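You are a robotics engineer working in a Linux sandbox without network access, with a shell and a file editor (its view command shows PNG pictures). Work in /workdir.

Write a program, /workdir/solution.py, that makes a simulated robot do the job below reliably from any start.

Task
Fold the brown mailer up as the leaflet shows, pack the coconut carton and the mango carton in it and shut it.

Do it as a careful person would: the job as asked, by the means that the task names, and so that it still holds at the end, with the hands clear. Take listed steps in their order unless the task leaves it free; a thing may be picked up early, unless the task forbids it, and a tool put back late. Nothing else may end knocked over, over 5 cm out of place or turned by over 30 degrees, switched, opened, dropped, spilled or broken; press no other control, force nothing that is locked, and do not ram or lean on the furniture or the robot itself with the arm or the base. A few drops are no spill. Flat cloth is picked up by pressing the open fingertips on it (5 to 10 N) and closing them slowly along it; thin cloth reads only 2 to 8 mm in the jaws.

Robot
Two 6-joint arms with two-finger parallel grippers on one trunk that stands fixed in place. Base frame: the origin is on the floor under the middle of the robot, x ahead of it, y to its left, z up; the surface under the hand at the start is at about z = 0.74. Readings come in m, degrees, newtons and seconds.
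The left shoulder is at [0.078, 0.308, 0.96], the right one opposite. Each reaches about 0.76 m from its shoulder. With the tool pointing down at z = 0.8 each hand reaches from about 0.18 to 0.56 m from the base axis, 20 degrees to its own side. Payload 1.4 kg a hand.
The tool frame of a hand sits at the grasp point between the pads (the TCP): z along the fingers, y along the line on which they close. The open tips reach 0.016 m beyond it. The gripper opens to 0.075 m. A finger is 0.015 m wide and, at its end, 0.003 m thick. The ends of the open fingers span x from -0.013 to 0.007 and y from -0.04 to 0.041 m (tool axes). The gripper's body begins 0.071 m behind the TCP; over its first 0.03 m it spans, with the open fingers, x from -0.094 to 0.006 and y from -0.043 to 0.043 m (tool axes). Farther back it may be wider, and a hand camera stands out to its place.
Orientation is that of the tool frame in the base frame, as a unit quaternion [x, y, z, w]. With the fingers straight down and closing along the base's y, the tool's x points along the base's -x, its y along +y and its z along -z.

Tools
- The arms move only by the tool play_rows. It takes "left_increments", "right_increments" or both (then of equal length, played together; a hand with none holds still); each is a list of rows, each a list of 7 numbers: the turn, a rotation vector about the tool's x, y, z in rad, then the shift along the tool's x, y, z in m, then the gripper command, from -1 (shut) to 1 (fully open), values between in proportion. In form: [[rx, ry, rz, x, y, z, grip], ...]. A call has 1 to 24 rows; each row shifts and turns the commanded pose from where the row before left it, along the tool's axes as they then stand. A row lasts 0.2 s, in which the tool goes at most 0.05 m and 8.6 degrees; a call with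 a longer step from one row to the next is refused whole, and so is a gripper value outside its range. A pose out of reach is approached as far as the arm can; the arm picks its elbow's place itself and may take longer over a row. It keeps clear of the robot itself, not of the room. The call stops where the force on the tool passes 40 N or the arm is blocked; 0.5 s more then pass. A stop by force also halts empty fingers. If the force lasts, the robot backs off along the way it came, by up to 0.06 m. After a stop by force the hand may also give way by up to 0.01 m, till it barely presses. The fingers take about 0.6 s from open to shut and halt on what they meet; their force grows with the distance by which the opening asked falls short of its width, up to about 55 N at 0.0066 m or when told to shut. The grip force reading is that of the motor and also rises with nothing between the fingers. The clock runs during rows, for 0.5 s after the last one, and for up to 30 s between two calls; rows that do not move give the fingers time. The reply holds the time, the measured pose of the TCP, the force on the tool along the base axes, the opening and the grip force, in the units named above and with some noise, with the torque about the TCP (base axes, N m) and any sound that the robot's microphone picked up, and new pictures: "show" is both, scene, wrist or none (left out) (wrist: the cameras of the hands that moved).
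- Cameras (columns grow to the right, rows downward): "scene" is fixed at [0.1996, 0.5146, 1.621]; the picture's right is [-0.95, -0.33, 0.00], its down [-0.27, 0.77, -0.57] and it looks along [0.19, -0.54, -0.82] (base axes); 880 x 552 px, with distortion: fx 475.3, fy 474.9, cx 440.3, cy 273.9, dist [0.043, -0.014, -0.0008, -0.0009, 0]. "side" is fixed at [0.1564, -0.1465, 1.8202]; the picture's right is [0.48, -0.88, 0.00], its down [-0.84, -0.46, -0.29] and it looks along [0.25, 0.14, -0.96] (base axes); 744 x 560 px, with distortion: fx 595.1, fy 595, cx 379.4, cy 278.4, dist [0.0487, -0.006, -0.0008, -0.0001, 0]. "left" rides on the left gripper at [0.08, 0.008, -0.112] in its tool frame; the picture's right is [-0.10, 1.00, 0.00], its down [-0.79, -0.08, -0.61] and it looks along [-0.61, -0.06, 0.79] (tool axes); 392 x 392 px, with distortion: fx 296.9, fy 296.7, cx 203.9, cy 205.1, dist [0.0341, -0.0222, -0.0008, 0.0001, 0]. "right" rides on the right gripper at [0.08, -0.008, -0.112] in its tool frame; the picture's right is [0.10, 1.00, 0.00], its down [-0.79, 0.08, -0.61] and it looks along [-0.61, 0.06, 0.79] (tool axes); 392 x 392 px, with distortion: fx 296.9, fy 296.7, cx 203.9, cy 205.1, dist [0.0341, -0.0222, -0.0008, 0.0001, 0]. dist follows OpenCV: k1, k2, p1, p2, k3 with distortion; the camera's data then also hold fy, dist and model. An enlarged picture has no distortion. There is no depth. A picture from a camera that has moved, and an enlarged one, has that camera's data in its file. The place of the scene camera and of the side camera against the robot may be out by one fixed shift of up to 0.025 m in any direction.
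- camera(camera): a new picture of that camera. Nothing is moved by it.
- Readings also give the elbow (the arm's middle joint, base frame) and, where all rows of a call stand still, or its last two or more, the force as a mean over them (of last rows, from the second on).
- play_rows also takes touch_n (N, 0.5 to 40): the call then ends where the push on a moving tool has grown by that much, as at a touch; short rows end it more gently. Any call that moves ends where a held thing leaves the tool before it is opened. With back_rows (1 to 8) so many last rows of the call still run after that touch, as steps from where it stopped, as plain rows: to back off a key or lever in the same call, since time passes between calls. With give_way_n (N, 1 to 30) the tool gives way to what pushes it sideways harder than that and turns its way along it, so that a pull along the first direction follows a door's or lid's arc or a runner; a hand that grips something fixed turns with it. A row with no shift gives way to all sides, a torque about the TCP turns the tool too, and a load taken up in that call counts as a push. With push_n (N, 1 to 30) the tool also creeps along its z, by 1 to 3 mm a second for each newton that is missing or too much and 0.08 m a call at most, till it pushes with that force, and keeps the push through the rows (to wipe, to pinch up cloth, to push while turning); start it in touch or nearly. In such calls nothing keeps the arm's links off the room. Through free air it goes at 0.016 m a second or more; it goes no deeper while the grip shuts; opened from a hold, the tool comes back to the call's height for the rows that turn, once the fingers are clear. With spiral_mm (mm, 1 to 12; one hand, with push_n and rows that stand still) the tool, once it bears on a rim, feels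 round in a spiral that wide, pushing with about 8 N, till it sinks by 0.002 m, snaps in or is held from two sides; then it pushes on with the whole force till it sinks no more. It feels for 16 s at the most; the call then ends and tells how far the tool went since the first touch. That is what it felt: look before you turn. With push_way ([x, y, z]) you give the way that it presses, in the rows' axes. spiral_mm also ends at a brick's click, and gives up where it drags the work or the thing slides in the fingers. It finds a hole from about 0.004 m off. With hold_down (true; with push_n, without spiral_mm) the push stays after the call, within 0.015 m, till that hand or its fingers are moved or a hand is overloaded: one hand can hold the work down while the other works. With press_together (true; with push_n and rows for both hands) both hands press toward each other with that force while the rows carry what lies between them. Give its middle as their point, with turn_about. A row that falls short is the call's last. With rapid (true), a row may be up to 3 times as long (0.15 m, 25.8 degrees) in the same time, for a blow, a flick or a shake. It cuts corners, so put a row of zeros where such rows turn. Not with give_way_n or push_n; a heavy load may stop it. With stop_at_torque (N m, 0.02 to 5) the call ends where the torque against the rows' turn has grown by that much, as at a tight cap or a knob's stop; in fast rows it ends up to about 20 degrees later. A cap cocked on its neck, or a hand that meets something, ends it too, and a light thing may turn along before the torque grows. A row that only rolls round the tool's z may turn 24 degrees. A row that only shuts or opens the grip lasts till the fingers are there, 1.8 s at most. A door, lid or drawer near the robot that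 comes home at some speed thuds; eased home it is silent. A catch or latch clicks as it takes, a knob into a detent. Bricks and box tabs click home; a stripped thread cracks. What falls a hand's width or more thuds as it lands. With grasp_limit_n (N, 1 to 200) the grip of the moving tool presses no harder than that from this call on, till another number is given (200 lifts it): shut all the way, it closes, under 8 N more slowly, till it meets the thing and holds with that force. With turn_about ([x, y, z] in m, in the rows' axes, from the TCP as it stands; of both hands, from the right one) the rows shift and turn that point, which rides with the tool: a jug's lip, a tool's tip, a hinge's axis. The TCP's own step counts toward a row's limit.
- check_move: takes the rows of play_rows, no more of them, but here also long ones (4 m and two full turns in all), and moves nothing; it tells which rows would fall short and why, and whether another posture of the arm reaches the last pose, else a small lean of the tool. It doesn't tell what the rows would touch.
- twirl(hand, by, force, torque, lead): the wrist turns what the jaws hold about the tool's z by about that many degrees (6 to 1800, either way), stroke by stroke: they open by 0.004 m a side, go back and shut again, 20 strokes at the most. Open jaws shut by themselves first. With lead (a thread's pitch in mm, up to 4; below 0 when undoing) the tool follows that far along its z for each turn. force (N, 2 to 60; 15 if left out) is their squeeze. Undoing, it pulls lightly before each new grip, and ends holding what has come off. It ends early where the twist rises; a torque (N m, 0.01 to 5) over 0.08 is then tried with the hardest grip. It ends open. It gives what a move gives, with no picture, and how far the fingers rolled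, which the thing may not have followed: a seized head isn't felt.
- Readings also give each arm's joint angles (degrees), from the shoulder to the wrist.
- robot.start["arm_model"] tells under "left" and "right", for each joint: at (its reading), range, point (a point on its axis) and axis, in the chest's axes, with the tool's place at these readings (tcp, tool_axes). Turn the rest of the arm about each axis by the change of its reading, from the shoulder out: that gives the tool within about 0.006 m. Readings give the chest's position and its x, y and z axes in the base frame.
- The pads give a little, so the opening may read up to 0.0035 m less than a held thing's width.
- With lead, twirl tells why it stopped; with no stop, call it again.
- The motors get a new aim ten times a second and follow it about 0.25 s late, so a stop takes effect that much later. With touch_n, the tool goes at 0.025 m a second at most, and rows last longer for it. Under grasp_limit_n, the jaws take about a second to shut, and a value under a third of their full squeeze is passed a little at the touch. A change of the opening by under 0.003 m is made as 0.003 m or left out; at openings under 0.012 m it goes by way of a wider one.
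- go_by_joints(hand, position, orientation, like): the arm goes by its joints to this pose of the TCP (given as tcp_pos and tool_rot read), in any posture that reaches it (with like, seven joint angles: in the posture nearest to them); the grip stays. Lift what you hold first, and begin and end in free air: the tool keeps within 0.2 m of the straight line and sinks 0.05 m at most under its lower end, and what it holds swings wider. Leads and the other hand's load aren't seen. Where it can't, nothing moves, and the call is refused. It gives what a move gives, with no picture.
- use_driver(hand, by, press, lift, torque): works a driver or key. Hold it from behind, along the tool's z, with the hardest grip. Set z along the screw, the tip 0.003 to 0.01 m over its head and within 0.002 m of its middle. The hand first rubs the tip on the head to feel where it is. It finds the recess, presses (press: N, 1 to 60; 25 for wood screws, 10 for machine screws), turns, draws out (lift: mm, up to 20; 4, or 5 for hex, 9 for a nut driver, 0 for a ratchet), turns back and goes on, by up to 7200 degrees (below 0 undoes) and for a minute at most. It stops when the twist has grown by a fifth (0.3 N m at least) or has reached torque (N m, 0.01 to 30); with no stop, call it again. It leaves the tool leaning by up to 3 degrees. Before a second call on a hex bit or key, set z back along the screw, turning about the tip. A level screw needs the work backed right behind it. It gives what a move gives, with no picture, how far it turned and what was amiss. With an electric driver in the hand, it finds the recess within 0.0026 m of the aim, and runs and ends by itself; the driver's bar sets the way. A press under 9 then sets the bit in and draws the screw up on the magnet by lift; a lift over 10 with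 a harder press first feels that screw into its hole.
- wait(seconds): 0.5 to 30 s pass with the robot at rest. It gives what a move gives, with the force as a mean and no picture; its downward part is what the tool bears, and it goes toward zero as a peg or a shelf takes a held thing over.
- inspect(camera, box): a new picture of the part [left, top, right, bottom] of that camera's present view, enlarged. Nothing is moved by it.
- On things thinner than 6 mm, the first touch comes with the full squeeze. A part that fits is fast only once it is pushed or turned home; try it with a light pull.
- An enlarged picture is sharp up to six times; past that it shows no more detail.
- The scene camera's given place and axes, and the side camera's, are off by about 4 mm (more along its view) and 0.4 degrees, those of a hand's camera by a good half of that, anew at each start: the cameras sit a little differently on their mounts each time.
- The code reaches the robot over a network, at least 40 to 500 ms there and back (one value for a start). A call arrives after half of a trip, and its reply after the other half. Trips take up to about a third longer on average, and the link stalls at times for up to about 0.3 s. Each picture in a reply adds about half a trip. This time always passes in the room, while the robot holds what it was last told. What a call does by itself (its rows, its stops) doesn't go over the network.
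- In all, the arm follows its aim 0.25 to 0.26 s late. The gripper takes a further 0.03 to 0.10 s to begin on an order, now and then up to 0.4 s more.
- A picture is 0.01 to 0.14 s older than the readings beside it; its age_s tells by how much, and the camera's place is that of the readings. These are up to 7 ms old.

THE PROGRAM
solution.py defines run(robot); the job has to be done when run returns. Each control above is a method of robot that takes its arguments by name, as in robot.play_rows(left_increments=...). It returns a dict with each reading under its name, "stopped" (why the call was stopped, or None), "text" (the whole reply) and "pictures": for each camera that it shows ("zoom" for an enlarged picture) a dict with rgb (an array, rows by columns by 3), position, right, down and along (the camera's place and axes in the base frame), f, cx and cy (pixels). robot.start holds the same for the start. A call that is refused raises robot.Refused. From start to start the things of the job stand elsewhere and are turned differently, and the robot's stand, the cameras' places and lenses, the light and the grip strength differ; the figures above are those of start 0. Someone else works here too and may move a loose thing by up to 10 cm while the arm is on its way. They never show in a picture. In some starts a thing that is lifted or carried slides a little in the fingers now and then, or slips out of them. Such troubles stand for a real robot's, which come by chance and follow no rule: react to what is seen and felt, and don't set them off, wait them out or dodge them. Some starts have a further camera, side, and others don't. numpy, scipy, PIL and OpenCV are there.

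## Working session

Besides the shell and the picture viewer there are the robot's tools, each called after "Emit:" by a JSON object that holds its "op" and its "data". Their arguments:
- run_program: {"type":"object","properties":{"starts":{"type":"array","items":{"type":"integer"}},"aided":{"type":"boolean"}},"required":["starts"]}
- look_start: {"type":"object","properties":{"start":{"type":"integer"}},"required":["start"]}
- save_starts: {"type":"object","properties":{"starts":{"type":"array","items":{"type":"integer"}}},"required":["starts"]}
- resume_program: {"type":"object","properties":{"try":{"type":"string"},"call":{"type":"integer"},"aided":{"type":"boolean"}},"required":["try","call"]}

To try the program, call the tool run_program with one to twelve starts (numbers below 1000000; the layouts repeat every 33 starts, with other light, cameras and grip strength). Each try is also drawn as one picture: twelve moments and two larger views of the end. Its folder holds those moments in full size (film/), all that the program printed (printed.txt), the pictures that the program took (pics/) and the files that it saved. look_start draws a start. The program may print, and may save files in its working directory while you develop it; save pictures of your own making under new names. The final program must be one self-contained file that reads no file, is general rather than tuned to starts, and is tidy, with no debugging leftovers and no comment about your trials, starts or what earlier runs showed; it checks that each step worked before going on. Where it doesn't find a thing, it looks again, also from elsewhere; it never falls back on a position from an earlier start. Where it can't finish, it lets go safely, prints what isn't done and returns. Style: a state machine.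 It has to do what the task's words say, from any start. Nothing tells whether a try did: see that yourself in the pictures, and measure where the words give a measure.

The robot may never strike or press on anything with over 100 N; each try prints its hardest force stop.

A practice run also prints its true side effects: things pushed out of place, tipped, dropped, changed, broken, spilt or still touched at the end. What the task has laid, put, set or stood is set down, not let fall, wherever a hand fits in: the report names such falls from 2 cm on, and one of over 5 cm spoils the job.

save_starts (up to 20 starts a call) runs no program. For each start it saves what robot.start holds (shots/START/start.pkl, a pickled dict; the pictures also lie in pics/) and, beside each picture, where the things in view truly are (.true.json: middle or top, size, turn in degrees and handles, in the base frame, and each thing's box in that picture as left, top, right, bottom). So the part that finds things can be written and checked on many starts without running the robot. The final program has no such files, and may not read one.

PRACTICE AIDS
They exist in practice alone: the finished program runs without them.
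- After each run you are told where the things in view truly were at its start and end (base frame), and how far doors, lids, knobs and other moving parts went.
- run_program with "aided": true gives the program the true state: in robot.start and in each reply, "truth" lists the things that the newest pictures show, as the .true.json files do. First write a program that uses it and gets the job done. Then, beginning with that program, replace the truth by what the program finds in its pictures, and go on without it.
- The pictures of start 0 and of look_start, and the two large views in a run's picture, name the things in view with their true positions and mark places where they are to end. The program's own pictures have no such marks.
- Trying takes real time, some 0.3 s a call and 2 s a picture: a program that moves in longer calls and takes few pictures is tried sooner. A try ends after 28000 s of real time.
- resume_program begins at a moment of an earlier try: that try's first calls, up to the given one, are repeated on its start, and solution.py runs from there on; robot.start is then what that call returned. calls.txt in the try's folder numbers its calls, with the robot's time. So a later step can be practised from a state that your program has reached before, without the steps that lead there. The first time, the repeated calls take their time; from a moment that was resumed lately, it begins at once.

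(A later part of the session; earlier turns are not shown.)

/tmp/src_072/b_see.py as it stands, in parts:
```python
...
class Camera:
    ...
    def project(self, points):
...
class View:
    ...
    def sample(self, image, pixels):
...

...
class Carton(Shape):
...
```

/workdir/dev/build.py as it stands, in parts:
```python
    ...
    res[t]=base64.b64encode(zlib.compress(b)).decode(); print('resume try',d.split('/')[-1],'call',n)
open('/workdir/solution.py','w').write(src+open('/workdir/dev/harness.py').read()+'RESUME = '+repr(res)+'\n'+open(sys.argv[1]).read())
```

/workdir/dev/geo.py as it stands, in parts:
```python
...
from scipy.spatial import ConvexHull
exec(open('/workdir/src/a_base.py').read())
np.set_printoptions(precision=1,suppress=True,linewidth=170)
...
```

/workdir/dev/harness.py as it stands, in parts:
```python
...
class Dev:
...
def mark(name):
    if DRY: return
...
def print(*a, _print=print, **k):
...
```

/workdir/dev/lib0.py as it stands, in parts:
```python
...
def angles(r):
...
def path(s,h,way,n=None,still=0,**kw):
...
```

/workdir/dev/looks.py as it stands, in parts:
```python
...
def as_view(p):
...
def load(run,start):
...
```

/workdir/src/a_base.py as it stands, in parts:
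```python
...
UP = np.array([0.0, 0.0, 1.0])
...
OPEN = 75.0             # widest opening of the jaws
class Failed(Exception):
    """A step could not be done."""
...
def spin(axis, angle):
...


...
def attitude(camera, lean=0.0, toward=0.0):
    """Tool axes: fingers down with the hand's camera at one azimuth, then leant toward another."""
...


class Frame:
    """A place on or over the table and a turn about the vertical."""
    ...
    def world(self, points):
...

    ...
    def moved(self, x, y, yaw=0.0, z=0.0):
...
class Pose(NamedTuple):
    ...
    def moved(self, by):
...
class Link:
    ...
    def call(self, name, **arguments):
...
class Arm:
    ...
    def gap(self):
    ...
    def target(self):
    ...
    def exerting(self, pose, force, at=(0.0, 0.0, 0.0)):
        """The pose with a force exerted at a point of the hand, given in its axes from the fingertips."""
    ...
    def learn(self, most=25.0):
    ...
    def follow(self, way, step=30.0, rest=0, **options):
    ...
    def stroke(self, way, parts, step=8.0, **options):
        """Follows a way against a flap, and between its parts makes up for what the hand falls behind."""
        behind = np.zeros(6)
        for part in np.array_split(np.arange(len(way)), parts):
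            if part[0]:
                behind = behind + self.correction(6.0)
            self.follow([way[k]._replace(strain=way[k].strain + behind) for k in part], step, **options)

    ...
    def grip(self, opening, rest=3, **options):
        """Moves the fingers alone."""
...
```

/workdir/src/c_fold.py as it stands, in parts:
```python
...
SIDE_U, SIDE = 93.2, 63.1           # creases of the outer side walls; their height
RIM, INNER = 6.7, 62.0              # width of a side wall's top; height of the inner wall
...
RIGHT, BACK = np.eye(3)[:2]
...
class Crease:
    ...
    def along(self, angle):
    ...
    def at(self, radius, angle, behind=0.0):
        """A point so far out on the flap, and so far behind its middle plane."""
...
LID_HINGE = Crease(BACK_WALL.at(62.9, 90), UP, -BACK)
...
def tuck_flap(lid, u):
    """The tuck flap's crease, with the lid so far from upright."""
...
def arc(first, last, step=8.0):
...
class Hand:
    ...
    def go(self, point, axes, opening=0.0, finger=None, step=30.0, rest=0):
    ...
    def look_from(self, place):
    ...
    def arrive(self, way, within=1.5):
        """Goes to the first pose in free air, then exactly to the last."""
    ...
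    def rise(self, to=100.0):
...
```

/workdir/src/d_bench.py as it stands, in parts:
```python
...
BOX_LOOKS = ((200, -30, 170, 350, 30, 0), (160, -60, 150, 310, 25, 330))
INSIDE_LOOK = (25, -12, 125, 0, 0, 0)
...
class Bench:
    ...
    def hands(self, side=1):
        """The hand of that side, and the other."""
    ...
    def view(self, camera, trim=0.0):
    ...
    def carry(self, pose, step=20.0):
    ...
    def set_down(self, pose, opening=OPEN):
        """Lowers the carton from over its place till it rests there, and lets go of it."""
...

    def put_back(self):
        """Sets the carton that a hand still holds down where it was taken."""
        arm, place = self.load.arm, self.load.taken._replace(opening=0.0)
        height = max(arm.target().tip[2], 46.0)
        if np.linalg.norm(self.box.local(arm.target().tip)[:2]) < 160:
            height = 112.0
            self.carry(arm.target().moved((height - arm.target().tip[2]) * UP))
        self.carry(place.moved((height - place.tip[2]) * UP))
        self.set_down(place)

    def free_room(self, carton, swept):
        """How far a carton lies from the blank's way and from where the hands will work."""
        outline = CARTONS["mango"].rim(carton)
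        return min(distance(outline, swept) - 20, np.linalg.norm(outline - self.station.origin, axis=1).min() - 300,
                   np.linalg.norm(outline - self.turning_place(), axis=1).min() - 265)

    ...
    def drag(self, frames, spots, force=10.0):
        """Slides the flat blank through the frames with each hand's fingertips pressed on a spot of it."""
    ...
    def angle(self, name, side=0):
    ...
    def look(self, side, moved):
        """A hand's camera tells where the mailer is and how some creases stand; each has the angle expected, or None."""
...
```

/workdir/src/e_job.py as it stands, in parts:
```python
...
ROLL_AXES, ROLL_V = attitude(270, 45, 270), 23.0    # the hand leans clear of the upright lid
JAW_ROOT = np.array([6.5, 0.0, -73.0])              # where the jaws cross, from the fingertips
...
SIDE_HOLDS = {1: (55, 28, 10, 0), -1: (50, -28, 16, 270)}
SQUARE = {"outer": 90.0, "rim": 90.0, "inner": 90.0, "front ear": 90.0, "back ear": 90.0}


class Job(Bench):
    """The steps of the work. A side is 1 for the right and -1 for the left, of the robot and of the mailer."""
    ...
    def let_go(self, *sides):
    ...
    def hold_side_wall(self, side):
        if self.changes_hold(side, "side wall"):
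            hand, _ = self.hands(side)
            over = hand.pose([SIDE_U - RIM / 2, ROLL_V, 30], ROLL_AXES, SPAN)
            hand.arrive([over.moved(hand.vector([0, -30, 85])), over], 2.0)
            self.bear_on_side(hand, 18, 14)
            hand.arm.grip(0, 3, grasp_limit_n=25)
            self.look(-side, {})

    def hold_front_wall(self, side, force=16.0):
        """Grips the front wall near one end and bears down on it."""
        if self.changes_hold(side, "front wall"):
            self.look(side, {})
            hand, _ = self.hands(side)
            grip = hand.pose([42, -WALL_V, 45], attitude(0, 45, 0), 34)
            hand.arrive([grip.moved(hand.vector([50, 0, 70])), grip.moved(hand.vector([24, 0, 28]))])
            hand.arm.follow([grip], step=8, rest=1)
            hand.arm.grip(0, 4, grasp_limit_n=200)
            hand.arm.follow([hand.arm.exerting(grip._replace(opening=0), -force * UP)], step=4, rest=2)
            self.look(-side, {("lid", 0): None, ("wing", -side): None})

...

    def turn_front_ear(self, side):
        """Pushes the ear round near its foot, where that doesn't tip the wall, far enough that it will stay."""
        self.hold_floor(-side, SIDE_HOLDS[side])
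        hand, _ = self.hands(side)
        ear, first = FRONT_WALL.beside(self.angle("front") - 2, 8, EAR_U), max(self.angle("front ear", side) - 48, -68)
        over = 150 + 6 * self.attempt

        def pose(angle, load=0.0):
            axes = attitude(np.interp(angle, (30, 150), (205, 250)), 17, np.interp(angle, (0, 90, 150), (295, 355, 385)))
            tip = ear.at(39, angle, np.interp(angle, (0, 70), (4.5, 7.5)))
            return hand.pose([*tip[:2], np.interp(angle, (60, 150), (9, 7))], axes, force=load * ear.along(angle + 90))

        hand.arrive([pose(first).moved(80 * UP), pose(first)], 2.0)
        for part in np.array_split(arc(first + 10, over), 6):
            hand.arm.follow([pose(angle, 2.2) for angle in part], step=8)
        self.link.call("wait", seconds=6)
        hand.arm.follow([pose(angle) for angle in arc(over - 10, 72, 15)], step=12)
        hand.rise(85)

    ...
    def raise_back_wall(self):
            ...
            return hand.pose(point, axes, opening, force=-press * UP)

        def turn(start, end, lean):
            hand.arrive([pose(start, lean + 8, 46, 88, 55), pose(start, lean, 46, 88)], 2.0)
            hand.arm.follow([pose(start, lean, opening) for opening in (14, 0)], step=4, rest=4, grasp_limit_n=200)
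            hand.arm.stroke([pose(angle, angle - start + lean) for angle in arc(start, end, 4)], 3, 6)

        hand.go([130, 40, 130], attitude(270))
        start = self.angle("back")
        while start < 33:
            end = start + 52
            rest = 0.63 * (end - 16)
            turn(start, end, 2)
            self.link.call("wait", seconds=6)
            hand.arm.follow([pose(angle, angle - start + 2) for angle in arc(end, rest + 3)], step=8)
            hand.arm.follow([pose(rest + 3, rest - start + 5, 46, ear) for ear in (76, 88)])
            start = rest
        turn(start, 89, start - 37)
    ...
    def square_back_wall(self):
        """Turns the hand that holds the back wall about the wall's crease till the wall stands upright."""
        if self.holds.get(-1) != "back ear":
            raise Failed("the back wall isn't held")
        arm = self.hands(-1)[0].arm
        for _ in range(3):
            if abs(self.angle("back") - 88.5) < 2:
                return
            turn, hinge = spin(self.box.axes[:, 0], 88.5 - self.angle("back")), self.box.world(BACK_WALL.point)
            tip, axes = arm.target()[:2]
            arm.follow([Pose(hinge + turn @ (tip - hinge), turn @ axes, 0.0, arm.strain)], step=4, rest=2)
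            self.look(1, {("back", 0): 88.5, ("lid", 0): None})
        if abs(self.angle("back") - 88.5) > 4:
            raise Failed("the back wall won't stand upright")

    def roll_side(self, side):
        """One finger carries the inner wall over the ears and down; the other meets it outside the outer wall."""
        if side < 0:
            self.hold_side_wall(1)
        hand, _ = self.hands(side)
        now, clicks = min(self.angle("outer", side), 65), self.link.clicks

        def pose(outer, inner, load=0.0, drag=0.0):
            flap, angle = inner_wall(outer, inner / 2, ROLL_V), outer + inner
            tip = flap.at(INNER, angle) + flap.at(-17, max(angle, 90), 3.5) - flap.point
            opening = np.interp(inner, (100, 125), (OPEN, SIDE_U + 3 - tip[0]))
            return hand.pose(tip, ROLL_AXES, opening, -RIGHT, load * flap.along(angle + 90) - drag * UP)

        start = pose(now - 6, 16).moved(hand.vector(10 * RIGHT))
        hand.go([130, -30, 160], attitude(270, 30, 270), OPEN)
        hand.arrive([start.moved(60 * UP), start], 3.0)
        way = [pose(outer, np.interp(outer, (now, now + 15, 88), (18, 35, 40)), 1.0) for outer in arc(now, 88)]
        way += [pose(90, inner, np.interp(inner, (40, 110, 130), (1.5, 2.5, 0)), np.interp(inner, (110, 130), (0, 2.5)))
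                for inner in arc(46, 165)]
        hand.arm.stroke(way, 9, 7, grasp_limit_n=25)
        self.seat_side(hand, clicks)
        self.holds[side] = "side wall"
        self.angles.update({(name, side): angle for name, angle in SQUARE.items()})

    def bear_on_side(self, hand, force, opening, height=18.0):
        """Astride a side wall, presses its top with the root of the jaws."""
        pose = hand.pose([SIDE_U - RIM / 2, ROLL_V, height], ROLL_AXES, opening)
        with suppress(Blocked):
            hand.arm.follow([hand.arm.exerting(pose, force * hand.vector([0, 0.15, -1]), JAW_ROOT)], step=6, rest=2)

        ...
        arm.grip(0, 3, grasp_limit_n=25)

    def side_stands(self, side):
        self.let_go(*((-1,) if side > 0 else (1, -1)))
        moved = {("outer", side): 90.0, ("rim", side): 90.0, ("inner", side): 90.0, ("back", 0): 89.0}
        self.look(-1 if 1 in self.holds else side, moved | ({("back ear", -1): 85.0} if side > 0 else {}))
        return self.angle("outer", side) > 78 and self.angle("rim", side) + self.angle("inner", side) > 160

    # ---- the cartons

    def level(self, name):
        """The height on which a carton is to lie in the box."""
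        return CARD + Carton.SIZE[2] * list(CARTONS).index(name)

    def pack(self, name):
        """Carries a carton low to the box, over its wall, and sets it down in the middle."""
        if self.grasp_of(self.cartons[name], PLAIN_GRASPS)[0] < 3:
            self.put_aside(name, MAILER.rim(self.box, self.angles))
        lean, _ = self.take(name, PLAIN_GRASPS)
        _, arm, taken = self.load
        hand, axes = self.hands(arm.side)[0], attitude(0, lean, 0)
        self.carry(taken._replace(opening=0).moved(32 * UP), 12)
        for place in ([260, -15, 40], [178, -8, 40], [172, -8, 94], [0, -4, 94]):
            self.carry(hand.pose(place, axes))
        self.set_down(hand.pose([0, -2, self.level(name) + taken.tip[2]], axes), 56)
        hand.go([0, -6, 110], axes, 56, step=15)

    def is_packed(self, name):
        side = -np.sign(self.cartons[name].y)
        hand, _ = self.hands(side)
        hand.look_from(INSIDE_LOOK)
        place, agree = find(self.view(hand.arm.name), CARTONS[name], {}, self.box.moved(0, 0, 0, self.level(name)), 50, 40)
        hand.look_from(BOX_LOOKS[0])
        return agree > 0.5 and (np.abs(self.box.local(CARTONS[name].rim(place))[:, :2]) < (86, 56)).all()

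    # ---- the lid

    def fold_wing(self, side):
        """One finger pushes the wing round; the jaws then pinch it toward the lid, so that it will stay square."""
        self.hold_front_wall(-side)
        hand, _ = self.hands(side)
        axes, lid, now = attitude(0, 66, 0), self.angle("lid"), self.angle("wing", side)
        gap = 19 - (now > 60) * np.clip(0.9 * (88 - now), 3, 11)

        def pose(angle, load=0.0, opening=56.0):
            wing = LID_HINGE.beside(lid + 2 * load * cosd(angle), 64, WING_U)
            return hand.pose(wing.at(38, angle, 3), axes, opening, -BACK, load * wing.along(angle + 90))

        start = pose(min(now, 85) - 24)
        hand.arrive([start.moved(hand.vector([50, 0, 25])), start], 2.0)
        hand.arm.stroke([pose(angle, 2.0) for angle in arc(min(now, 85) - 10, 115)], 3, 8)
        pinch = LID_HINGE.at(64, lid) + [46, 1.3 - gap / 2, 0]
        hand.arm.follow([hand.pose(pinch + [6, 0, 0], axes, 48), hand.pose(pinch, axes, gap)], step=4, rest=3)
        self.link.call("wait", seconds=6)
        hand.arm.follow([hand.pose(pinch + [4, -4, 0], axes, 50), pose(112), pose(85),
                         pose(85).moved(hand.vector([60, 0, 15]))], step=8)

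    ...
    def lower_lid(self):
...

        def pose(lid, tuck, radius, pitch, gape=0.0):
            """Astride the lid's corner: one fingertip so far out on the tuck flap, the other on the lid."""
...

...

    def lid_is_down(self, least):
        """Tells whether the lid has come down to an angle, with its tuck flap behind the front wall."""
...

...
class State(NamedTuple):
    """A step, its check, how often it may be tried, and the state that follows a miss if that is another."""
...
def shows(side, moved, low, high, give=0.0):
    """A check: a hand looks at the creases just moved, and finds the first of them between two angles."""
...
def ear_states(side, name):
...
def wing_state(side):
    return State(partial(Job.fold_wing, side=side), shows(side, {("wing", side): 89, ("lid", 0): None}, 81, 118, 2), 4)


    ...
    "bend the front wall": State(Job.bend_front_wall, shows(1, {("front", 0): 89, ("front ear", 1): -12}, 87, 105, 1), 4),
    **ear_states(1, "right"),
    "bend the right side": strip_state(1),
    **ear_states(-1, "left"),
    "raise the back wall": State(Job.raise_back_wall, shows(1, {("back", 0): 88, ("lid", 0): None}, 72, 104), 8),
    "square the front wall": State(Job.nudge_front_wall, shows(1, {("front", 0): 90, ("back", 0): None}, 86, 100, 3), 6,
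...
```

```bash
cd /workdir; cat > dev/ed.py <<'EOF'
def sub(f, old, new, count=1):
    p='/workdir/src/'+f if '/' not in f else f; s=open(p).read()
    assert s.count(old)>=1, 'missing: '+old[:70]
    assert count!=1 or s.count(old)==1, 'ambiguous: '+old[:70]
    open(p,'w').write(s.replace(old,new))
def between(f, first, last, new):
    p='/workdir/src/'+f if '/' not in f else f; s=open(p).read()
    i=s.index(first); j=s.index(last,i+len(first)) if last else len(s)
    open(p,'w').write(s[:i]+new+s[j:])
EOF
cat > /tmp/ed1.py <<'EOF'
import sys; sys.path.insert(0,'/workdir/dev')
from ed import *
E='e_job.py'
sub('a_base.py','np.array_split(np.arange(len(way)), parts)','np.array_split(np.arange(len(way)), min(parts, len(way)))')
sub(E,'''SQUARE = {"outer": 90.0, "rim": 90.0, "inner": 90.0, "front ear": 90.0, "back ear": 90.0}
''','''WORK_X = 368.0      # where both hands reach all of the mailer once its front wall is up
# A side's creases with its tabs in their slots, and sprung back after it has been rolled in.
SQUARE = {"outer": 90.0, "rim": 90.0, "inner": 90.0, "front ear": 90.0, "back ear": 90.0}
SPRUNG = {"outer": 50.0, "rim": 50.0, "inner": 60.0}
''')
sub(E,'''    def turn_front_ear(self, side):''','''    def draw_nearer(self):
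        """Slides the mailer toward the robot, now that its front wall no longer needs the table under it."""
        if self.box.x > WORK_X + 14:
            self.let_go(1, -1)
            way = np.linspace(0, 1, 7)[:, None] * [WORK_X - self.box.x, -self.box.y]
            self.drag([self.box.moved(*each) for each in way], {self.hands(1)[0].arm: 10 * BACK})
            self.box = self.box.moved(*way[-1])
            self.look(1, {})
        if self.box.x > WORK_X + 18:
            raise Failed("the mailer won't slide")

    def turn_front_ear(self, side):''')
sub(E,'''    **ear_states(1, "right"),''','''    "draw the mailer nearer": State(Job.draw_nearer),
    **ear_states(1, "right"),''')
sub(E,'''        start = self.angle("back")
''','''        start = min(self.angle("back"), 70)
''')
sub(E,'''self.look(1, {("back", 0): 88.5, ("lid", 0): None})''','''self.look(1, {("back", 0): 88.5})''')
sub(E,'''shows(1, {("back", 0): 88, ("lid", 0): None}, 72, 104)''','''shows(1, {("back", 0): 88}, 72, 104)''')
sub(E,'''        hand.arm.stroke(way, 9, 7, grasp_limit_n=25)
        self.seat_side(hand, clicks)
        self.holds[side] = "side wall"
        self.angles.update({(name, side): angle for name, angle in SQUARE.items()})
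''','''        self.angles |= {(name, side): angle for name, angle in SPRUNG.items()} | {("back", 0): 45.0 if side > 0 else 89.5}
        hand.arm.stroke(way, 9, 7, grasp_limit_n=25)
        self.seat_side(hand, clicks)
        self.holds[side] = "side wall"
        self.angles |= {(name, side): angle for name, angle in SQUARE.items()} | {("back", 0): 89.5, ("front", 0): 89.5}
''')
between(E,'    def bear_on_side(','    # ---- the cartons','''    def bear_on_side(self, hand, force, opening, height=21.0):
        """Astride a side wall, presses its top with the root of the jaws."""
        pose = hand.pose([SIDE_U - RIM / 2, ROLL_V, height], ROLL_AXES, opening)
        with suppress(Blocked):
            hand.arm.follow([hand.arm.exerting(pose, -force * UP, JAW_ROOT)], step=6, rest=2)

    def seat_side(self, hand, clicks):
        """Squeezes the rolled wall just so far that its tabs stand over their slots, and presses till both click."""
        arm = hand.arm
        for squeeze, height in SEAT:
            self.bear_on_side(hand, 3, 17, height)
            arm.grip(0, 8, grasp_limit_n=squeeze)
            for force in (15, 26, 32, 32, 32, 32):
                self.bear_on_side(hand, force, 0, height)
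                if self.link.clicks >= clicks + 2 or arm.gap() > 12:
                    break
                height -= np.clip((force - arm.force()[2]) / 2.5, -3, 5)
            self.bear_on_side(hand, force, 14, height)
            if self.link.clicks >= clicks + 2:
                break
        if self.link.clicks == clicks:
            raise Failed("the tabs won't go into their slots")
        for _ in range(4):
            self.bear_on_side(hand, 24, 14, height)
            if arm.force()[2] > 20:
                break
            height -= 3
        self.bear_on_side(hand, 16, 14, 18)
        arm.grip(0, 3, grasp_limit_n=25)

    def side_stands(self, side):
        self.let_go(*((-1,) if side > 0 else (1, -1)))
        if side in self.holds:
            self.look(-side, {("back ear", -side): 80.0})
            return self.angle("outer", side) > 78
        self.look(side, {("outer", side): None, ("back", 0): None})
        if self.angle("outer", side) > 78:
            self.angles |= {(name, side): angle for name, angle in SQUARE.items()} | {("back", 0): 89.5}
        return self.angle("outer", side) > 78

''')
sub(E,'WORK_X = 368.0 ','SEAT = ((7, 21), (10, 24), (5, 21), (14, 28), (25, 21), (7, 21))\nWORK_X = 368.0 ')
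between(E,'        for place in ([260, -15, 40]','    # ---- the lid','''        for place in ([270, -25, 40], [180, -20, 40], [176, -18, 94], [60, -8, 94], [0, -2, 94]):
            self.carry(hand.pose(place, axes))
            arm.learn()
        self.set_down(hand.pose([0, -1, self.level(name) + taken.tip[2]], axes), 55)
        hand.go([0, -6, 110], axes, 55, step=15)

    def is_packed(self, name):
        """Tells whether enough of a carton's colour shows inside the box."""
        side = -np.sign(self.cartons[name].y)
        hand, _ = self.hands(side)
        self.look(side, {})
        hand, _ = self.hands(side)
        hand.look_from(INSIDE_LOOK)
        view, (u, v) = self.view(hand.arm.name), np.mgrid[-80:81:4, -50:51:4]
        inside = self.box.world(np.stack([u, v, 0 * u + self.level(name) + Carton.SIZE[2]], axis=-1))
        likeness = view.sample(view.likeness[name], view.camera.project(inside))
        hand.look_from(BOX_LOOKS[0])
        return (likeness > np.median(likeness) + 0.6).mean() > 0.06

''')
sub(E,'''        side = -np.sign(self.cartons[name].y)
        hand, _ = self.hands(side)
        self.look''','''        side = -np.sign(self.cartons[name].y)
        self.look''')
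sub(E,'''self.look(-side, {("lid", 0): None, ("wing", -side): None})''','''self.look(-side, {})''')
sub(E,'''shows(side, {("wing", side): 89, ("lid", 0): None}, 81''','''shows(side, {("wing", side): 89}, 81''')
sub(E,'''        start = pose(min(now, 85) - 24)
''','''        start = pose(min(now, 85) - 42)
''')
sub(E,'''arc(min(now, 85) - 10, 115)''','''arc(min(now, 85) - 20, 115)''')
between(E,'        def pose(lid, tuck, radius, pitch, gape=0.0):','    def lid_is_down','''        def load(lid, tuck):
            return np.interp(tuck, (76, 112), (0, 4.5)) * LID_HINGE.along(lid + tuck + 90) + 2 * LID_HINGE.along(lid + 90)

        def pinch(lid, tuck, radius, pitch):
            """Astride the lid's corner: one fingertip so far out on the tuck flap, the other on the lid."""
            axes = spin(RIGHT, pitch) @ attitude(0, 16, 0)
            front, across, normal = tuck_flap(lid, 0).at(radius, lid + tuck, 2), -axes[:, 1], LID_HINGE.along(lid + 90)
            opening = (LID_HINGE.at(0, lid, 3) - front) @ normal / (across @ normal)
            return hand.pose(front + opening * across, axes, min(OPEN, opening), BACK, load(lid, tuck))

        def release(lid):
            """The one fingertip stays on the lid; the other keeps above the front wall, and leaves the flap to it."""
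            axes = spin(RIGHT, np.interp(lid, (62, 80), (28, 0))) @ attitude(0, 16, 0)
            return hand.pose(LID_HINGE.at(66, lid, 3), axes, np.interp(lid, (70, 80), (49.5, 70)), BACK,
                             load(lid, np.interp(lid, (69, 76), (112, 76))))

        start = pinch(now, self.angle("tuck"), 17, np.interp(now, (0, 45), (18, 0)))._replace(strain=np.zeros(6))
        hand.go([150, -20, 240], attitude(0, 35, 0), 30)
        hand.arrive([start.moved(45 * UP), start.moved(10 * UP)], 2.0)
        for way in ([pinch(lid, 76, 17, np.interp(lid, (0, 45), (18, 0))) for lid in arc(now, 46, 4)],
                    [pinch(46, 82, radius, 0) for radius in arc(17, 42, 4)],
                    [pinch(46, tuck, 42, (tuck - 82) / 2.6) for tuck in arc(82, 114 + 3 * self.attempt, 4)],
                    [pinch(lid, 114 + 3 * self.attempt, 42, lid - 34) for lid in arc(46, 62, 3)]
                    + [release(lid) for lid in arc(64, 89, 2)]):
            hand.arm.stroke(way, max(3, len(way) // 4), 4)
        self.link.call("wait", seconds=4)
        hand.rise(150)

''')
between('d_bench.py','    def put_back(self):','    def free_room','''    def put_back(self):
        """Sets the carton that a hand still holds down where it was taken."""
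        arm, place = self.load.arm, self.load.taken._replace(opening=0.0)
        hand, now = self.hands(arm.side)[0], arm.target()._replace(opening=0.0)
        if np.linalg.norm(hand.place()[:2]) < 200:
            for u, v, z in ((hand.place()[0], -6, 104), (180, -20, 104), (270, -25, 46)):
                self.carry(now._replace(tip=self.box.world(hand.mirror * (u, v, z))))
        self.carry(place.moved(38 * UP))
        self.set_down(place)

''')
EOF
python /tmp/ed1.py
cat > /tmp/v4.py <<'EOF'
import sys; sys.path.insert(0,'/workdir/dev')
from looks import *
for s in (28,4,30):
    o=load('072',s)
    for k in o:
        if k.endswith('inside'):
            v=as_view(o[k]['views'][0]); f=Frame(*o[k]['frame']); u,w=np.mgrid[-80:81:4,-50:51:4]; r=[]
            for name,z in (('coconut',23.6),('mango',44.6)):
                L=v.sample(v.likeness[name],v.camera.project(f.world(np.stack([u,w,0*u+z],-1)))); r.append('%s %.2f (med %.2f)'%(name,(L>np.median(L)+0.6).mean(),np.median(L)))
            print(s,k,o[k]['name'],r)
EOF
python /tmp/v4.py
cat > /tmp/e1.py <<'EOF'
_seat=Job.seat_side
def seat(self,hand,clicks):
    if hand.arm.side>0: self.dev_clicks=clicks; mark('rolled')
    Dev.quiet=False; _seat(self,hand,clicks); Dev.quiet=True
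Job.seat_side=seat
EOF
python dev/build.py /tmp/e1.py 072_start13:14
```

```text
28 571_inside coconut ['coconut 0.30 (med -0.57)', 'mango 0.01 (med 0.74)']
28 597_inside mango ['coconut 0.00 (med -0.50)', 'mango 0.17 (med 0.66)']
28 608_inside mango ['coconut 0.00 (med -0.65)', 'mango 0.17 (med 0.90)']
4 494_inside coconut ['coconut 0.23 (med -0.49)', 'mango 0.00 (med 0.66)']
4 513_inside mango ['coconut 0.26 (med -0.55)', 'mango 0.01 (med 0.75)']
4 536_inside mango ['coconut 0.00 (med -0.66)', 'mango 0.10 (med 0.91)']
4 547_inside mango ['coconut 0.00 (med -0.72)', 'mango 0.15 (med 1.02)']
30 606_inside coconut ['coconut 0.26 (med -0.54)', 'mango 0.01 (med 0.76)']
30 641_inside mango ['coconut 0.08 (med -0.51)', 'mango 0.05 (med 0.63)']
30 676_inside mango ['coconut 0.05 (med -0.52)', 'mango 0.04 (med 0.65)']
30 713_inside mango ['coconut 0.01 (med -0.52)', 'mango 0.04 (med 0.65)']
30 749_inside mango ['coconut 0.00 (med -0.54)', 'mango 0.04 (med 0.66)']
30 783_inside mango ['coconut 0.00 (med -0.53)', 'mango 0.01 (med 0.65)']
resume try 072_start13 call 401
```

```bash
cd /workdir && wc -l src/*.py dev/*.py && cat src/a_base.py
```

```text
   424 src/a_base.py
   506 src/b_see.py
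   162 src/c_fold.py
   381 src/d_bench.py
   580 src/e_job.py
     9 dev/build.py
    65 dev/dry.py
     9 dev/ed.py
     9 dev/full.py
    89 dev/geo.py
   174 dev/harness.py
     8 dev/lay.py
   104 dev/lib0.py
    38 dev/looks.py
   110 dev/model.py
    12 dev/sheet.py
    14 dev/show.py
    18 dev/util.py
    69 dev/wfit.py
  2781 total
"""Fold a roll-end mailer from its flat blank, pack two cartons in it and shut it.

Lengths are in mm and angles in degrees. "World" is the base frame with z counted
from the table top. The mailer's own frame has u to its right, v toward its lid, z up.
"""
from collections import Counter
from contextlib import suppress
from functools import partial
from typing import Callable, NamedTuple

import cv2
import numpy as np
from scipy.ndimage import map_coordinates
from scipy.optimize import least_squares
from scipy.spatial import cKDTree
from scipy.spatial.transform import Rotation

TABLE = np.array([0.0, 0.0, 740.0])
UP = np.array([0.0, 0.0, 1.0])
FINGER = 16.0           # fingertips beyond the TCP
OPEN = 75.0             # widest opening of the jaws


class Failed(Exception):
    """A step could not be done."""


class Blocked(Failed):
    """A hand was stopped on its way."""


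# ---------------------------------------------------------------- geometry

def sind(a):
    return np.sin(np.radians(a))


def cosd(a):
    return np.cos(np.radians(a))


def wrap(a):
    return (a + 180.0) % 360.0 - 180.0


def unit(v):
    v = np.asarray(v, float)
    return v / np.linalg.norm(v)


def rotation(vector):
    return Rotation.from_rotvec(vector).as_matrix()


def rotvec(matrix):
    return Rotation.from_matrix(matrix).as_rotvec()


def spin(axis, angle):
    return rotation(unit(axis) * np.radians(angle))


def heading(azimuth):
    return np.array([cosd(azimuth), sind(azimuth), 0.0])


def attitude(camera, lean=0.0, toward=0.0):
    """Tool axes: fingers down with the hand's camera at one azimuth, then leant toward another."""
    x = heading(camera)
    upright = np.stack([x, np.cross(-UP, x), -UP], axis=1)
    return spin(heading(toward + 90), lean) @ upright


class Frame:
    """A place on or over the table and a turn about the vertical."""

    def __init__(self, x, y, yaw, z=0.0):
        self.x, self.y, self.yaw, self.z = float(x), float(y), float(wrap(yaw)), float(z)
        self.origin = np.array([self.x, self.y, self.z])
        self.axes = spin(UP, yaw)

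    def world(self, points):
        return self.origin + np.asarray(points, float) @ self.axes.T

    def local(self, points):
        return (np.asarray(points, float) - self.origin) @ self.axes

    def moved(self, x, y, yaw=0.0, z=0.0):
        return Frame(self.x + x, self.y + y, self.yaw + yaw, self.z + z)


# ---------------------------------------------------------------- arms

JOINT_RANGE = np.array([[-148, 173], [-88, 118], [2, 175], [-88, 88], [2, 178], [-118, 118]], float)
JOINT_FRICTION = np.radians([0.1, 0.2, 0.15, 0.5, 0.35, 0.5])
JOINT_STIFFNESS = np.array([350, 500, 500, 17, 11, 8.0])    # N m per rad
STIFFNESS = 1.8         # N per mm that a hand is commanded into the table
LINK_MASS = (1.0, 0.9, 0.45, 0.35, 0.7)
LENS = np.array([80.0, 0.0, -128.0])    # hand camera from the fingertips, tool axes
# Spread of the unknowns in an arm's error model: joint offsets, sag of four joints under
# their load, shift and tilt of the arm's mount, turn and shift of the camera's mount.
ARM_SPREAD = np.array([0.05] * 6 + [0.002, 0.002, 0.015, 0.02] + [10, 6, 5] + [0.012] * 2
                      + [0.006] * 3 + [2.0] * 3)
ARM_TERMS = 15
HAND_CORNERS = np.array([(x, y, z) for x, y, z in ((6, 46, -78), (-94, 46, -78), (-94, 46, -117), (104, 22, -124),
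                                                   (104, 22, -154), (76, 22, -124)) for y in (y, -y)], float)
SLAB_CORNER = np.array([165.0, 132.0])      # front and top of the slab that carries the arms
WEIGHTS = np.array([200, 200, 200, 1, 1, 1])    # of a pose's turn against its shift


def shoulder_of(side):
    return np.array([60.0, -300.0 * side, 220.0])


def posture(side, tip, axes):
    """The joints (point, axis) of an arm that holds this pose, and its room to the nearest limit."""
    upper, fore = 264.0, 252.2
    base = shoulder_of(side)
    along = axes[:, 2]
    wrist = tip - axes @ [44.0, 0.0, 165.7 + FINGER]
    azimuth = np.degrees(np.arctan2(*(wrist - base)[1::-1]))
    out, across = heading(azimuth), heading(azimuth + 90)

    def ray(angle):
        return out * sind(angle) + UP * cosd(angle)

    pitch = np.degrees(np.arctan2(along @ out, along[2])) % 360
    zero_x = np.cross(across, ray(pitch))
    roll = np.degrees(np.arctan2(axes[:, 0] @ np.cross(along, zero_x), axes[:, 0] @ zero_x))
    shoulder, knuckle = base + 20 * out, wrist - 74 * ray(pitch)
    span = knuckle - shoulder
    reach = np.linalg.norm(span)
    bend = np.degrees(np.arccos(np.clip((reach ** 2 - upper ** 2 - fore ** 2) / (2 * upper * fore), -1, 1)))
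    lift = np.degrees(np.arctan2(span @ out, span[2]) - np.arctan2(fore * sind(bend), upper + fore * cosd(bend)))
    angles = np.array([azimuth * side, lift, bend + 13.8, pitch - lift - bend - 13.8,
                       np.degrees(np.arccos(np.clip(along @ across, -1, 1))), roll])
    room = min((angles - JOINT_RANGE[:, 0]).min(), (JOINT_RANGE[:, 1] - angles).min(),
               (upper + fore - reach) / 2)
    joints = [(base, UP), (shoulder, across), (shoulder + upper * ray(lift), across),
              (knuckle, across), (wrist, ray(pitch - 90)), (wrist, along)]
    return joints, room


def error_terms(side, tip, axes):
    """How each unknown of the error model turns (rad) and shifts the hand at its fingertips."""
    joints, _ = posture(side, tip, axes)

    def twist(point, axis):
        return np.r_[axis, np.cross(axis, tip - point)]

    points = [point for point, _ in joints[1:5]]
    centres = [(a + b) / 2 for a, b in zip(points, points[1:])] + [points[3], points[3] + 70 * axes[:, 2]]
    terms = [twist(*joint) for joint in joints]
    for j in range(1, 5):
        point, axis = joints[j]
        load = sum(np.cross(c - point, -9.8e-3 * m * UP) @ axis
                   for m, c in list(zip(LINK_MASS, centres))[j - 1:])
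        terms.append(terms[j] * load)
    terms += [np.r_[0, 0, 0, e] for e in np.eye(3)]
    terms += [twist(joints[0][0], e) for e in np.eye(3)[:2]]
    terms += [twist(tip + axes @ LENS, e) for e in axes.T]
    terms += [np.r_[0, 0, 0, e] for e in axes.T]
    return np.array(terms).T


def slab_room(tip, axes):
    return ((tip + HAND_CORNERS @ axes.T)[:, ::2] - SLAB_CORNER).max(axis=1).min()


def joint_steps(side, pose, change):
    """The joints' turns that make a small change of a pose; damped, for an arm near full stretch."""
    joints = WEIGHTS[:, None] * error_terms(side, *pose)[:, :6]
    return np.linalg.solve(joints.T @ joints + 50 * np.eye(6), joints.T @ (WEIGHTS * change))


def difference(pose, other):
    """The turn (rad) and shift that take one pose (tip, axes) to another."""
    return np.r_[rotvec(other[1] @ pose[1].T), other[0] - pose[0]]


def displaced(pose, change):
    return pose[0] + change[3:], rotation(change[:3]) @ pose[1]


class Pose(NamedTuple):
    """A hand's fingertips, axes and opening, and how far the load that it exerts bends each joint."""
    tip: np.ndarray
    axes: np.ndarray
    opening: float = 0.0
    strain: np.ndarray = np.zeros(6)

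    def moved(self, by):
        return self._replace(tip=self.tip + by)


class Link:
    """The robot and its latest readings."""

    def __init__(self, robot):
        self.robot = robot
        self.readings = dict(robot.start)
        self.clicks = 0

    def call(self, name, **arguments):
        try:
            reply = getattr(self.robot, name)(**arguments)
        except self.robot.Refused as refusal:
            raise Failed(str(refusal)) from refusal
        self.readings.update(reply)
        self.clicks += sum(line.count("click") for line in reply["text"].splitlines() if line.startswith("heard"))
        return reply

    def play(self, rows, **options):
        """Plays each arm's rows together; tells why they fell short, if they did so without a blow."""
        for first in range(0, len(next(iter(rows.values()))), 24):
            reply = self.call("play_rows", **options,
                              **{arm.name + "_increments": each[first:first + 24] for arm, each in rows.items()})
            if reply["stopped"] or any(arm.name + " hand out of reach" in reply["text"] for arm in rows):
                for arm in rows:
                    arm.stay()
                if reply["stopped"] and "left the tool" not in reply["stopped"]:
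                    raise Blocked(reply["stopped"].split("(the")[0])
                return reply["stopped"] or "out of reach"
        return None

    def together(self, ways, step, **options):
        """Takes both arms through their poses in step; where card only slides between the jaws, they go on."""
        for _ in range(4):
            rows = {arm: [] for arm in ways}
            for poses in zip(*ways.values()):
                count = max(arm.row_count(pose, step) for arm, pose in zip(ways, poses))
                for arm, pose in zip(ways, poses):
                    rows[arm] += arm.rows([pose], step, count)
            stop = self.play(rows, **options)
            if not stop or "left the tool" not in stop:
                break
            arm, way = next(iter(ways.items()))
            done = int(np.argmin([np.linalg.norm(difference(pose, arm.pose()) * WEIGHTS) for pose in way]))
            ways = {arm: way[done:] for arm, way in ways.items()}
        return stop


class Arm:
    """One arm, moved by the true place of the point between its fingertips.

    The aim is the pose that it should read. The pose sent leads the aim by what each soft
    joint loses: a steady part, learnt in free air, its friction, and its strain under a load."""

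    def __init__(self, link, name):
        self.link, self.name = link, name
        self.side = 1 if name == "right" else -1
        self.model = np.zeros(len(ARM_SPREAD))
        self.steady, self.friction, self.strain = np.zeros((3, 6))
        self.aim = self.sent = self.reading()
        self.opening = self.gap()

    def reading(self):
        axes = Rotation.from_quat(self.link.readings[self.name + "_tool_rot"]).as_matrix()
        tcp = np.array(self.link.readings[self.name + "_tcp_pos"]) * 1000 - TABLE
        return tcp + FINGER * axes[:, 2], axes

    def gap(self):
        return self.link.readings[self.name + "_finger_gap"] * 1000

    def force(self):
        return np.array(self.link.readings[self.name + "_contact_force"])

    def error(self, pose):
        return error_terms(self.side, *pose[:2])[:, :ARM_TERMS] @ self.model[:ARM_TERMS]

    def as_read(self, pose):
        read = pose
        for _ in range(4):
            read = displaced(pose, -self.error(read))
        return read

    def pose(self):
        return Pose(*displaced(self.reading(), self.error(self.reading())), self.gap())

    def target(self):
        return Pose(*displaced(self.aim, self.error(self.aim)), self.opening)

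    def exerting(self, pose, force, at=(0.0, 0.0, 0.0)):
        """The pose with a force exerted at a point of the hand, given in its axes from the fingertips."""
        wrench = np.r_[np.cross(pose.axes @ at, force), force] / 1000
        return pose._replace(strain=wrench @ error_terms(self.side, *pose[:2])[:, :6] / JOINT_STIFFNESS)

    def room(self, pose):
        """How far a pose keeps the joints from their limits and the hand from the robot's slab."""
        read = displaced(pose, -self.error(pose))
        return min(posture(self.side, *read)[1], slab_room(*read))

    def within_reach(self, pose):
        """The pose, drawn in toward the shoulder as far as it has to be."""
        inward = unit((shoulder_of(self.side) - pose.tip) * [1, 1, 0])
        return next((pose.moved(by * inward) for by in range(0, 200, 10) if self.room(pose.moved(by * inward)) > 7), pose)

    def clear_of_slab(self, pose):
        """The pose, tilted about its fingertips as far as the hand has to keep off the robot's slab."""
        if slab_room(*pose[:2]) > 35:
            return pose
        error = self.error(pose)
        for _ in range(14):
            if min(slab_room(*pose[:2]), slab_room(*displaced(pose, -error))) < 7:
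                pose = pose._replace(axes=spin([0, 1, 0], 1) @ pose.axes)
        return pose

    def stay(self):
        """Takes the pose where the arm has stopped as its aim."""
        self.aim = self.sent = self.reading()
        self.steady = -self.friction - self.strain

    def stay_on_line(self, aim, sent, way, beyond=0.0):
        """The robot has ended a move along a line by itself, with its command so far beyond the hand."""
        tip = self.reading()[0]
        self.aim = aim[0] + way * ((tip - aim[0]) @ way), aim[1]
        self.sent = sent[0] + way * ((tip - sent[0]) @ way + beyond), sent[1]
        self.steady = joint_steps(self.side, self.aim, difference(self.aim, self.sent)) - self.friction - self.strain

    def lead(self, step):
        self.friction = np.clip(self.friction + 6 * step, -JOINT_FRICTION, JOINT_FRICTION)

    def miss(self):
        return np.linalg.norm(self.reading()[0] - self.aim[0])

    def correction(self, most):
        """The joints' turns that take the hand toward its aim, by so many mm at most."""
        step = joint_steps(self.side, self.aim, difference(self.reading(), self.aim))
        step *= min(0.85, most / (self.miss() + 1e-6))
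        self.lead(step)
        return step

    def learn(self, most=25.0):
        self.steady = self.steady + self.correction(most)

    def row(self, aim):
        joints = error_terms(self.side, *aim)[:, :6]
        self.lead(joint_steps(self.side, aim, difference(self.aim, aim)))
        change = difference(self.sent, displaced(aim, joints @ (self.steady + self.friction + self.strain)))
        change /= max(1.0, np.linalg.norm(change[:3]) / 0.145, np.linalg.norm(change[3:]) / 47)
        (tip, axes), (next_tip, next_axes) = self.sent, displaced(self.sent, change)
        self.aim, self.sent = aim, (next_tip, next_axes)
        shift = axes.T @ (next_tip - tip - FINGER * (next_axes[:, 2] - axes[:, 2])) / 1000
        grip = np.clip(2 * self.opening / OPEN - 1, -1, 1)
        return [float(value) for value in (*rotvec(axes.T @ next_axes), *shift, grip)]

    def row_count(self, pose, step):
        change, bend = difference(self.target(), pose), pose.strain - self.strain
        size = max(np.linalg.norm(change[3:]) / step, np.linalg.norm(change[:3]) / 0.12,
                   np.abs(bend * [600, 600, 400, 200, 150, 50]).max() / step)
        return int(size + 0.999) or 1

    def rows(self, way, step, count=None):
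        """Rows through the poses of a way, at most step mm each."""
        rows = []
        for pose in way:
            last, parts = self.target()._replace(strain=self.strain), count or self.row_count(pose, step)
            for share in np.arange(1, parts + 1) / parts:
                self.opening = last.opening + share * (pose.opening - last.opening)
                self.strain = last.strain + share * (pose.strain - last.strain)
                rows.append(self.row(self.as_read(displaced(last, share * difference(last, pose)))))
        return rows

    def rest_rows(self, count):
        return [self.row(self.aim) for _ in range(count)]

    def play(self, rows, **options):
        return self.link.play({self: rows}, **options)

    def follow(self, way, step=30.0, rest=0, **options):
        return self.link.together({self: way + way[-1:] * rest}, step, **options)

    def stroke(self, way, parts, step=8.0, **options):
        """Follows a way against a flap, and between its parts makes up for what the hand falls behind."""
        behind = np.zeros(6)
        for part in np.array_split(np.arange(len(way)), min(parts, len(way))):
            if part[0]:
                behind = behind + self.correction(6.0)
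            self.follow([way[k]._replace(strain=way[k].strain + behind) for k in part], step, **options)

    def move(self, tip=None, axes=None, opening=None, **options):
        now = self.target()
        return self.follow([Pose(now.tip if tip is None else np.asarray(tip, float),
                                 now.axes if axes is None else axes,
                                 now.opening if opening is None else opening)], **options)

    def swing(self, pose, step=40.0, rest=1):
        """Goes round the shoulder to a pose, and turns the wrist the way that it can go."""
        def polar(tip, axes, opening, _):
            x, y, z = tip - shoulder_of(self.side)
            azimuth = np.degrees(np.arctan2(y, x))
            return np.r_[azimuth, np.hypot(x, y), z, opening, rotvec(attitude(azimuth + 180).T @ axes)]

        first, last = polar(*self.target()), polar(*pose)
        parts = int(abs(last - first)[0] / 20 + np.linalg.norm((last - first)[4:]))
        return self.follow([Pose(shoulder_of(self.side) + radius * heading(azimuth) + z * UP,
                                 attitude(azimuth + 180) @ rotation(turn), opening)
                            for azimuth, radius, z, opening, *turn in np.linspace(first, last, parts + 2)[1:-1]] + [pose],
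                           step, rest)

    def shift(self, by, **options):
        return self.move(self.target().tip + by, **options)

    def grip(self, opening, rest=3, **options):
        """Moves the fingers alone."""
        return self.follow([self.target()._replace(opening=opening, strain=self.strain)], rest=rest, **options)

    def settle(self, within=1.2):
        """Corrects a small miss; a larger one that stays means that something is in the way."""
        steady = self.steady.copy()
        for _ in range(3):
            if self.miss() < within and np.linalg.norm(difference(self.reading(), self.aim)[:3]) < 0.015:
                return
            self.learn(4.0)
            self.play(self.rest_rows(2))
        if self.miss() > 6:
            self.steady = steady
            raise Blocked(f"something is in the {self.name} hand's way")

    def hold_down(self, force):
        steady = self.steady
        self.play(self.rest_rows(5), push_n=force, hold_down=True, push_way=(-self.sent[1][2]).tolist())
        self.stay_on_line(self.aim, self.sent, -UP, force / STIFFNESS)
        self.steady, self.strain = steady, self.strain + self.steady - steady
```

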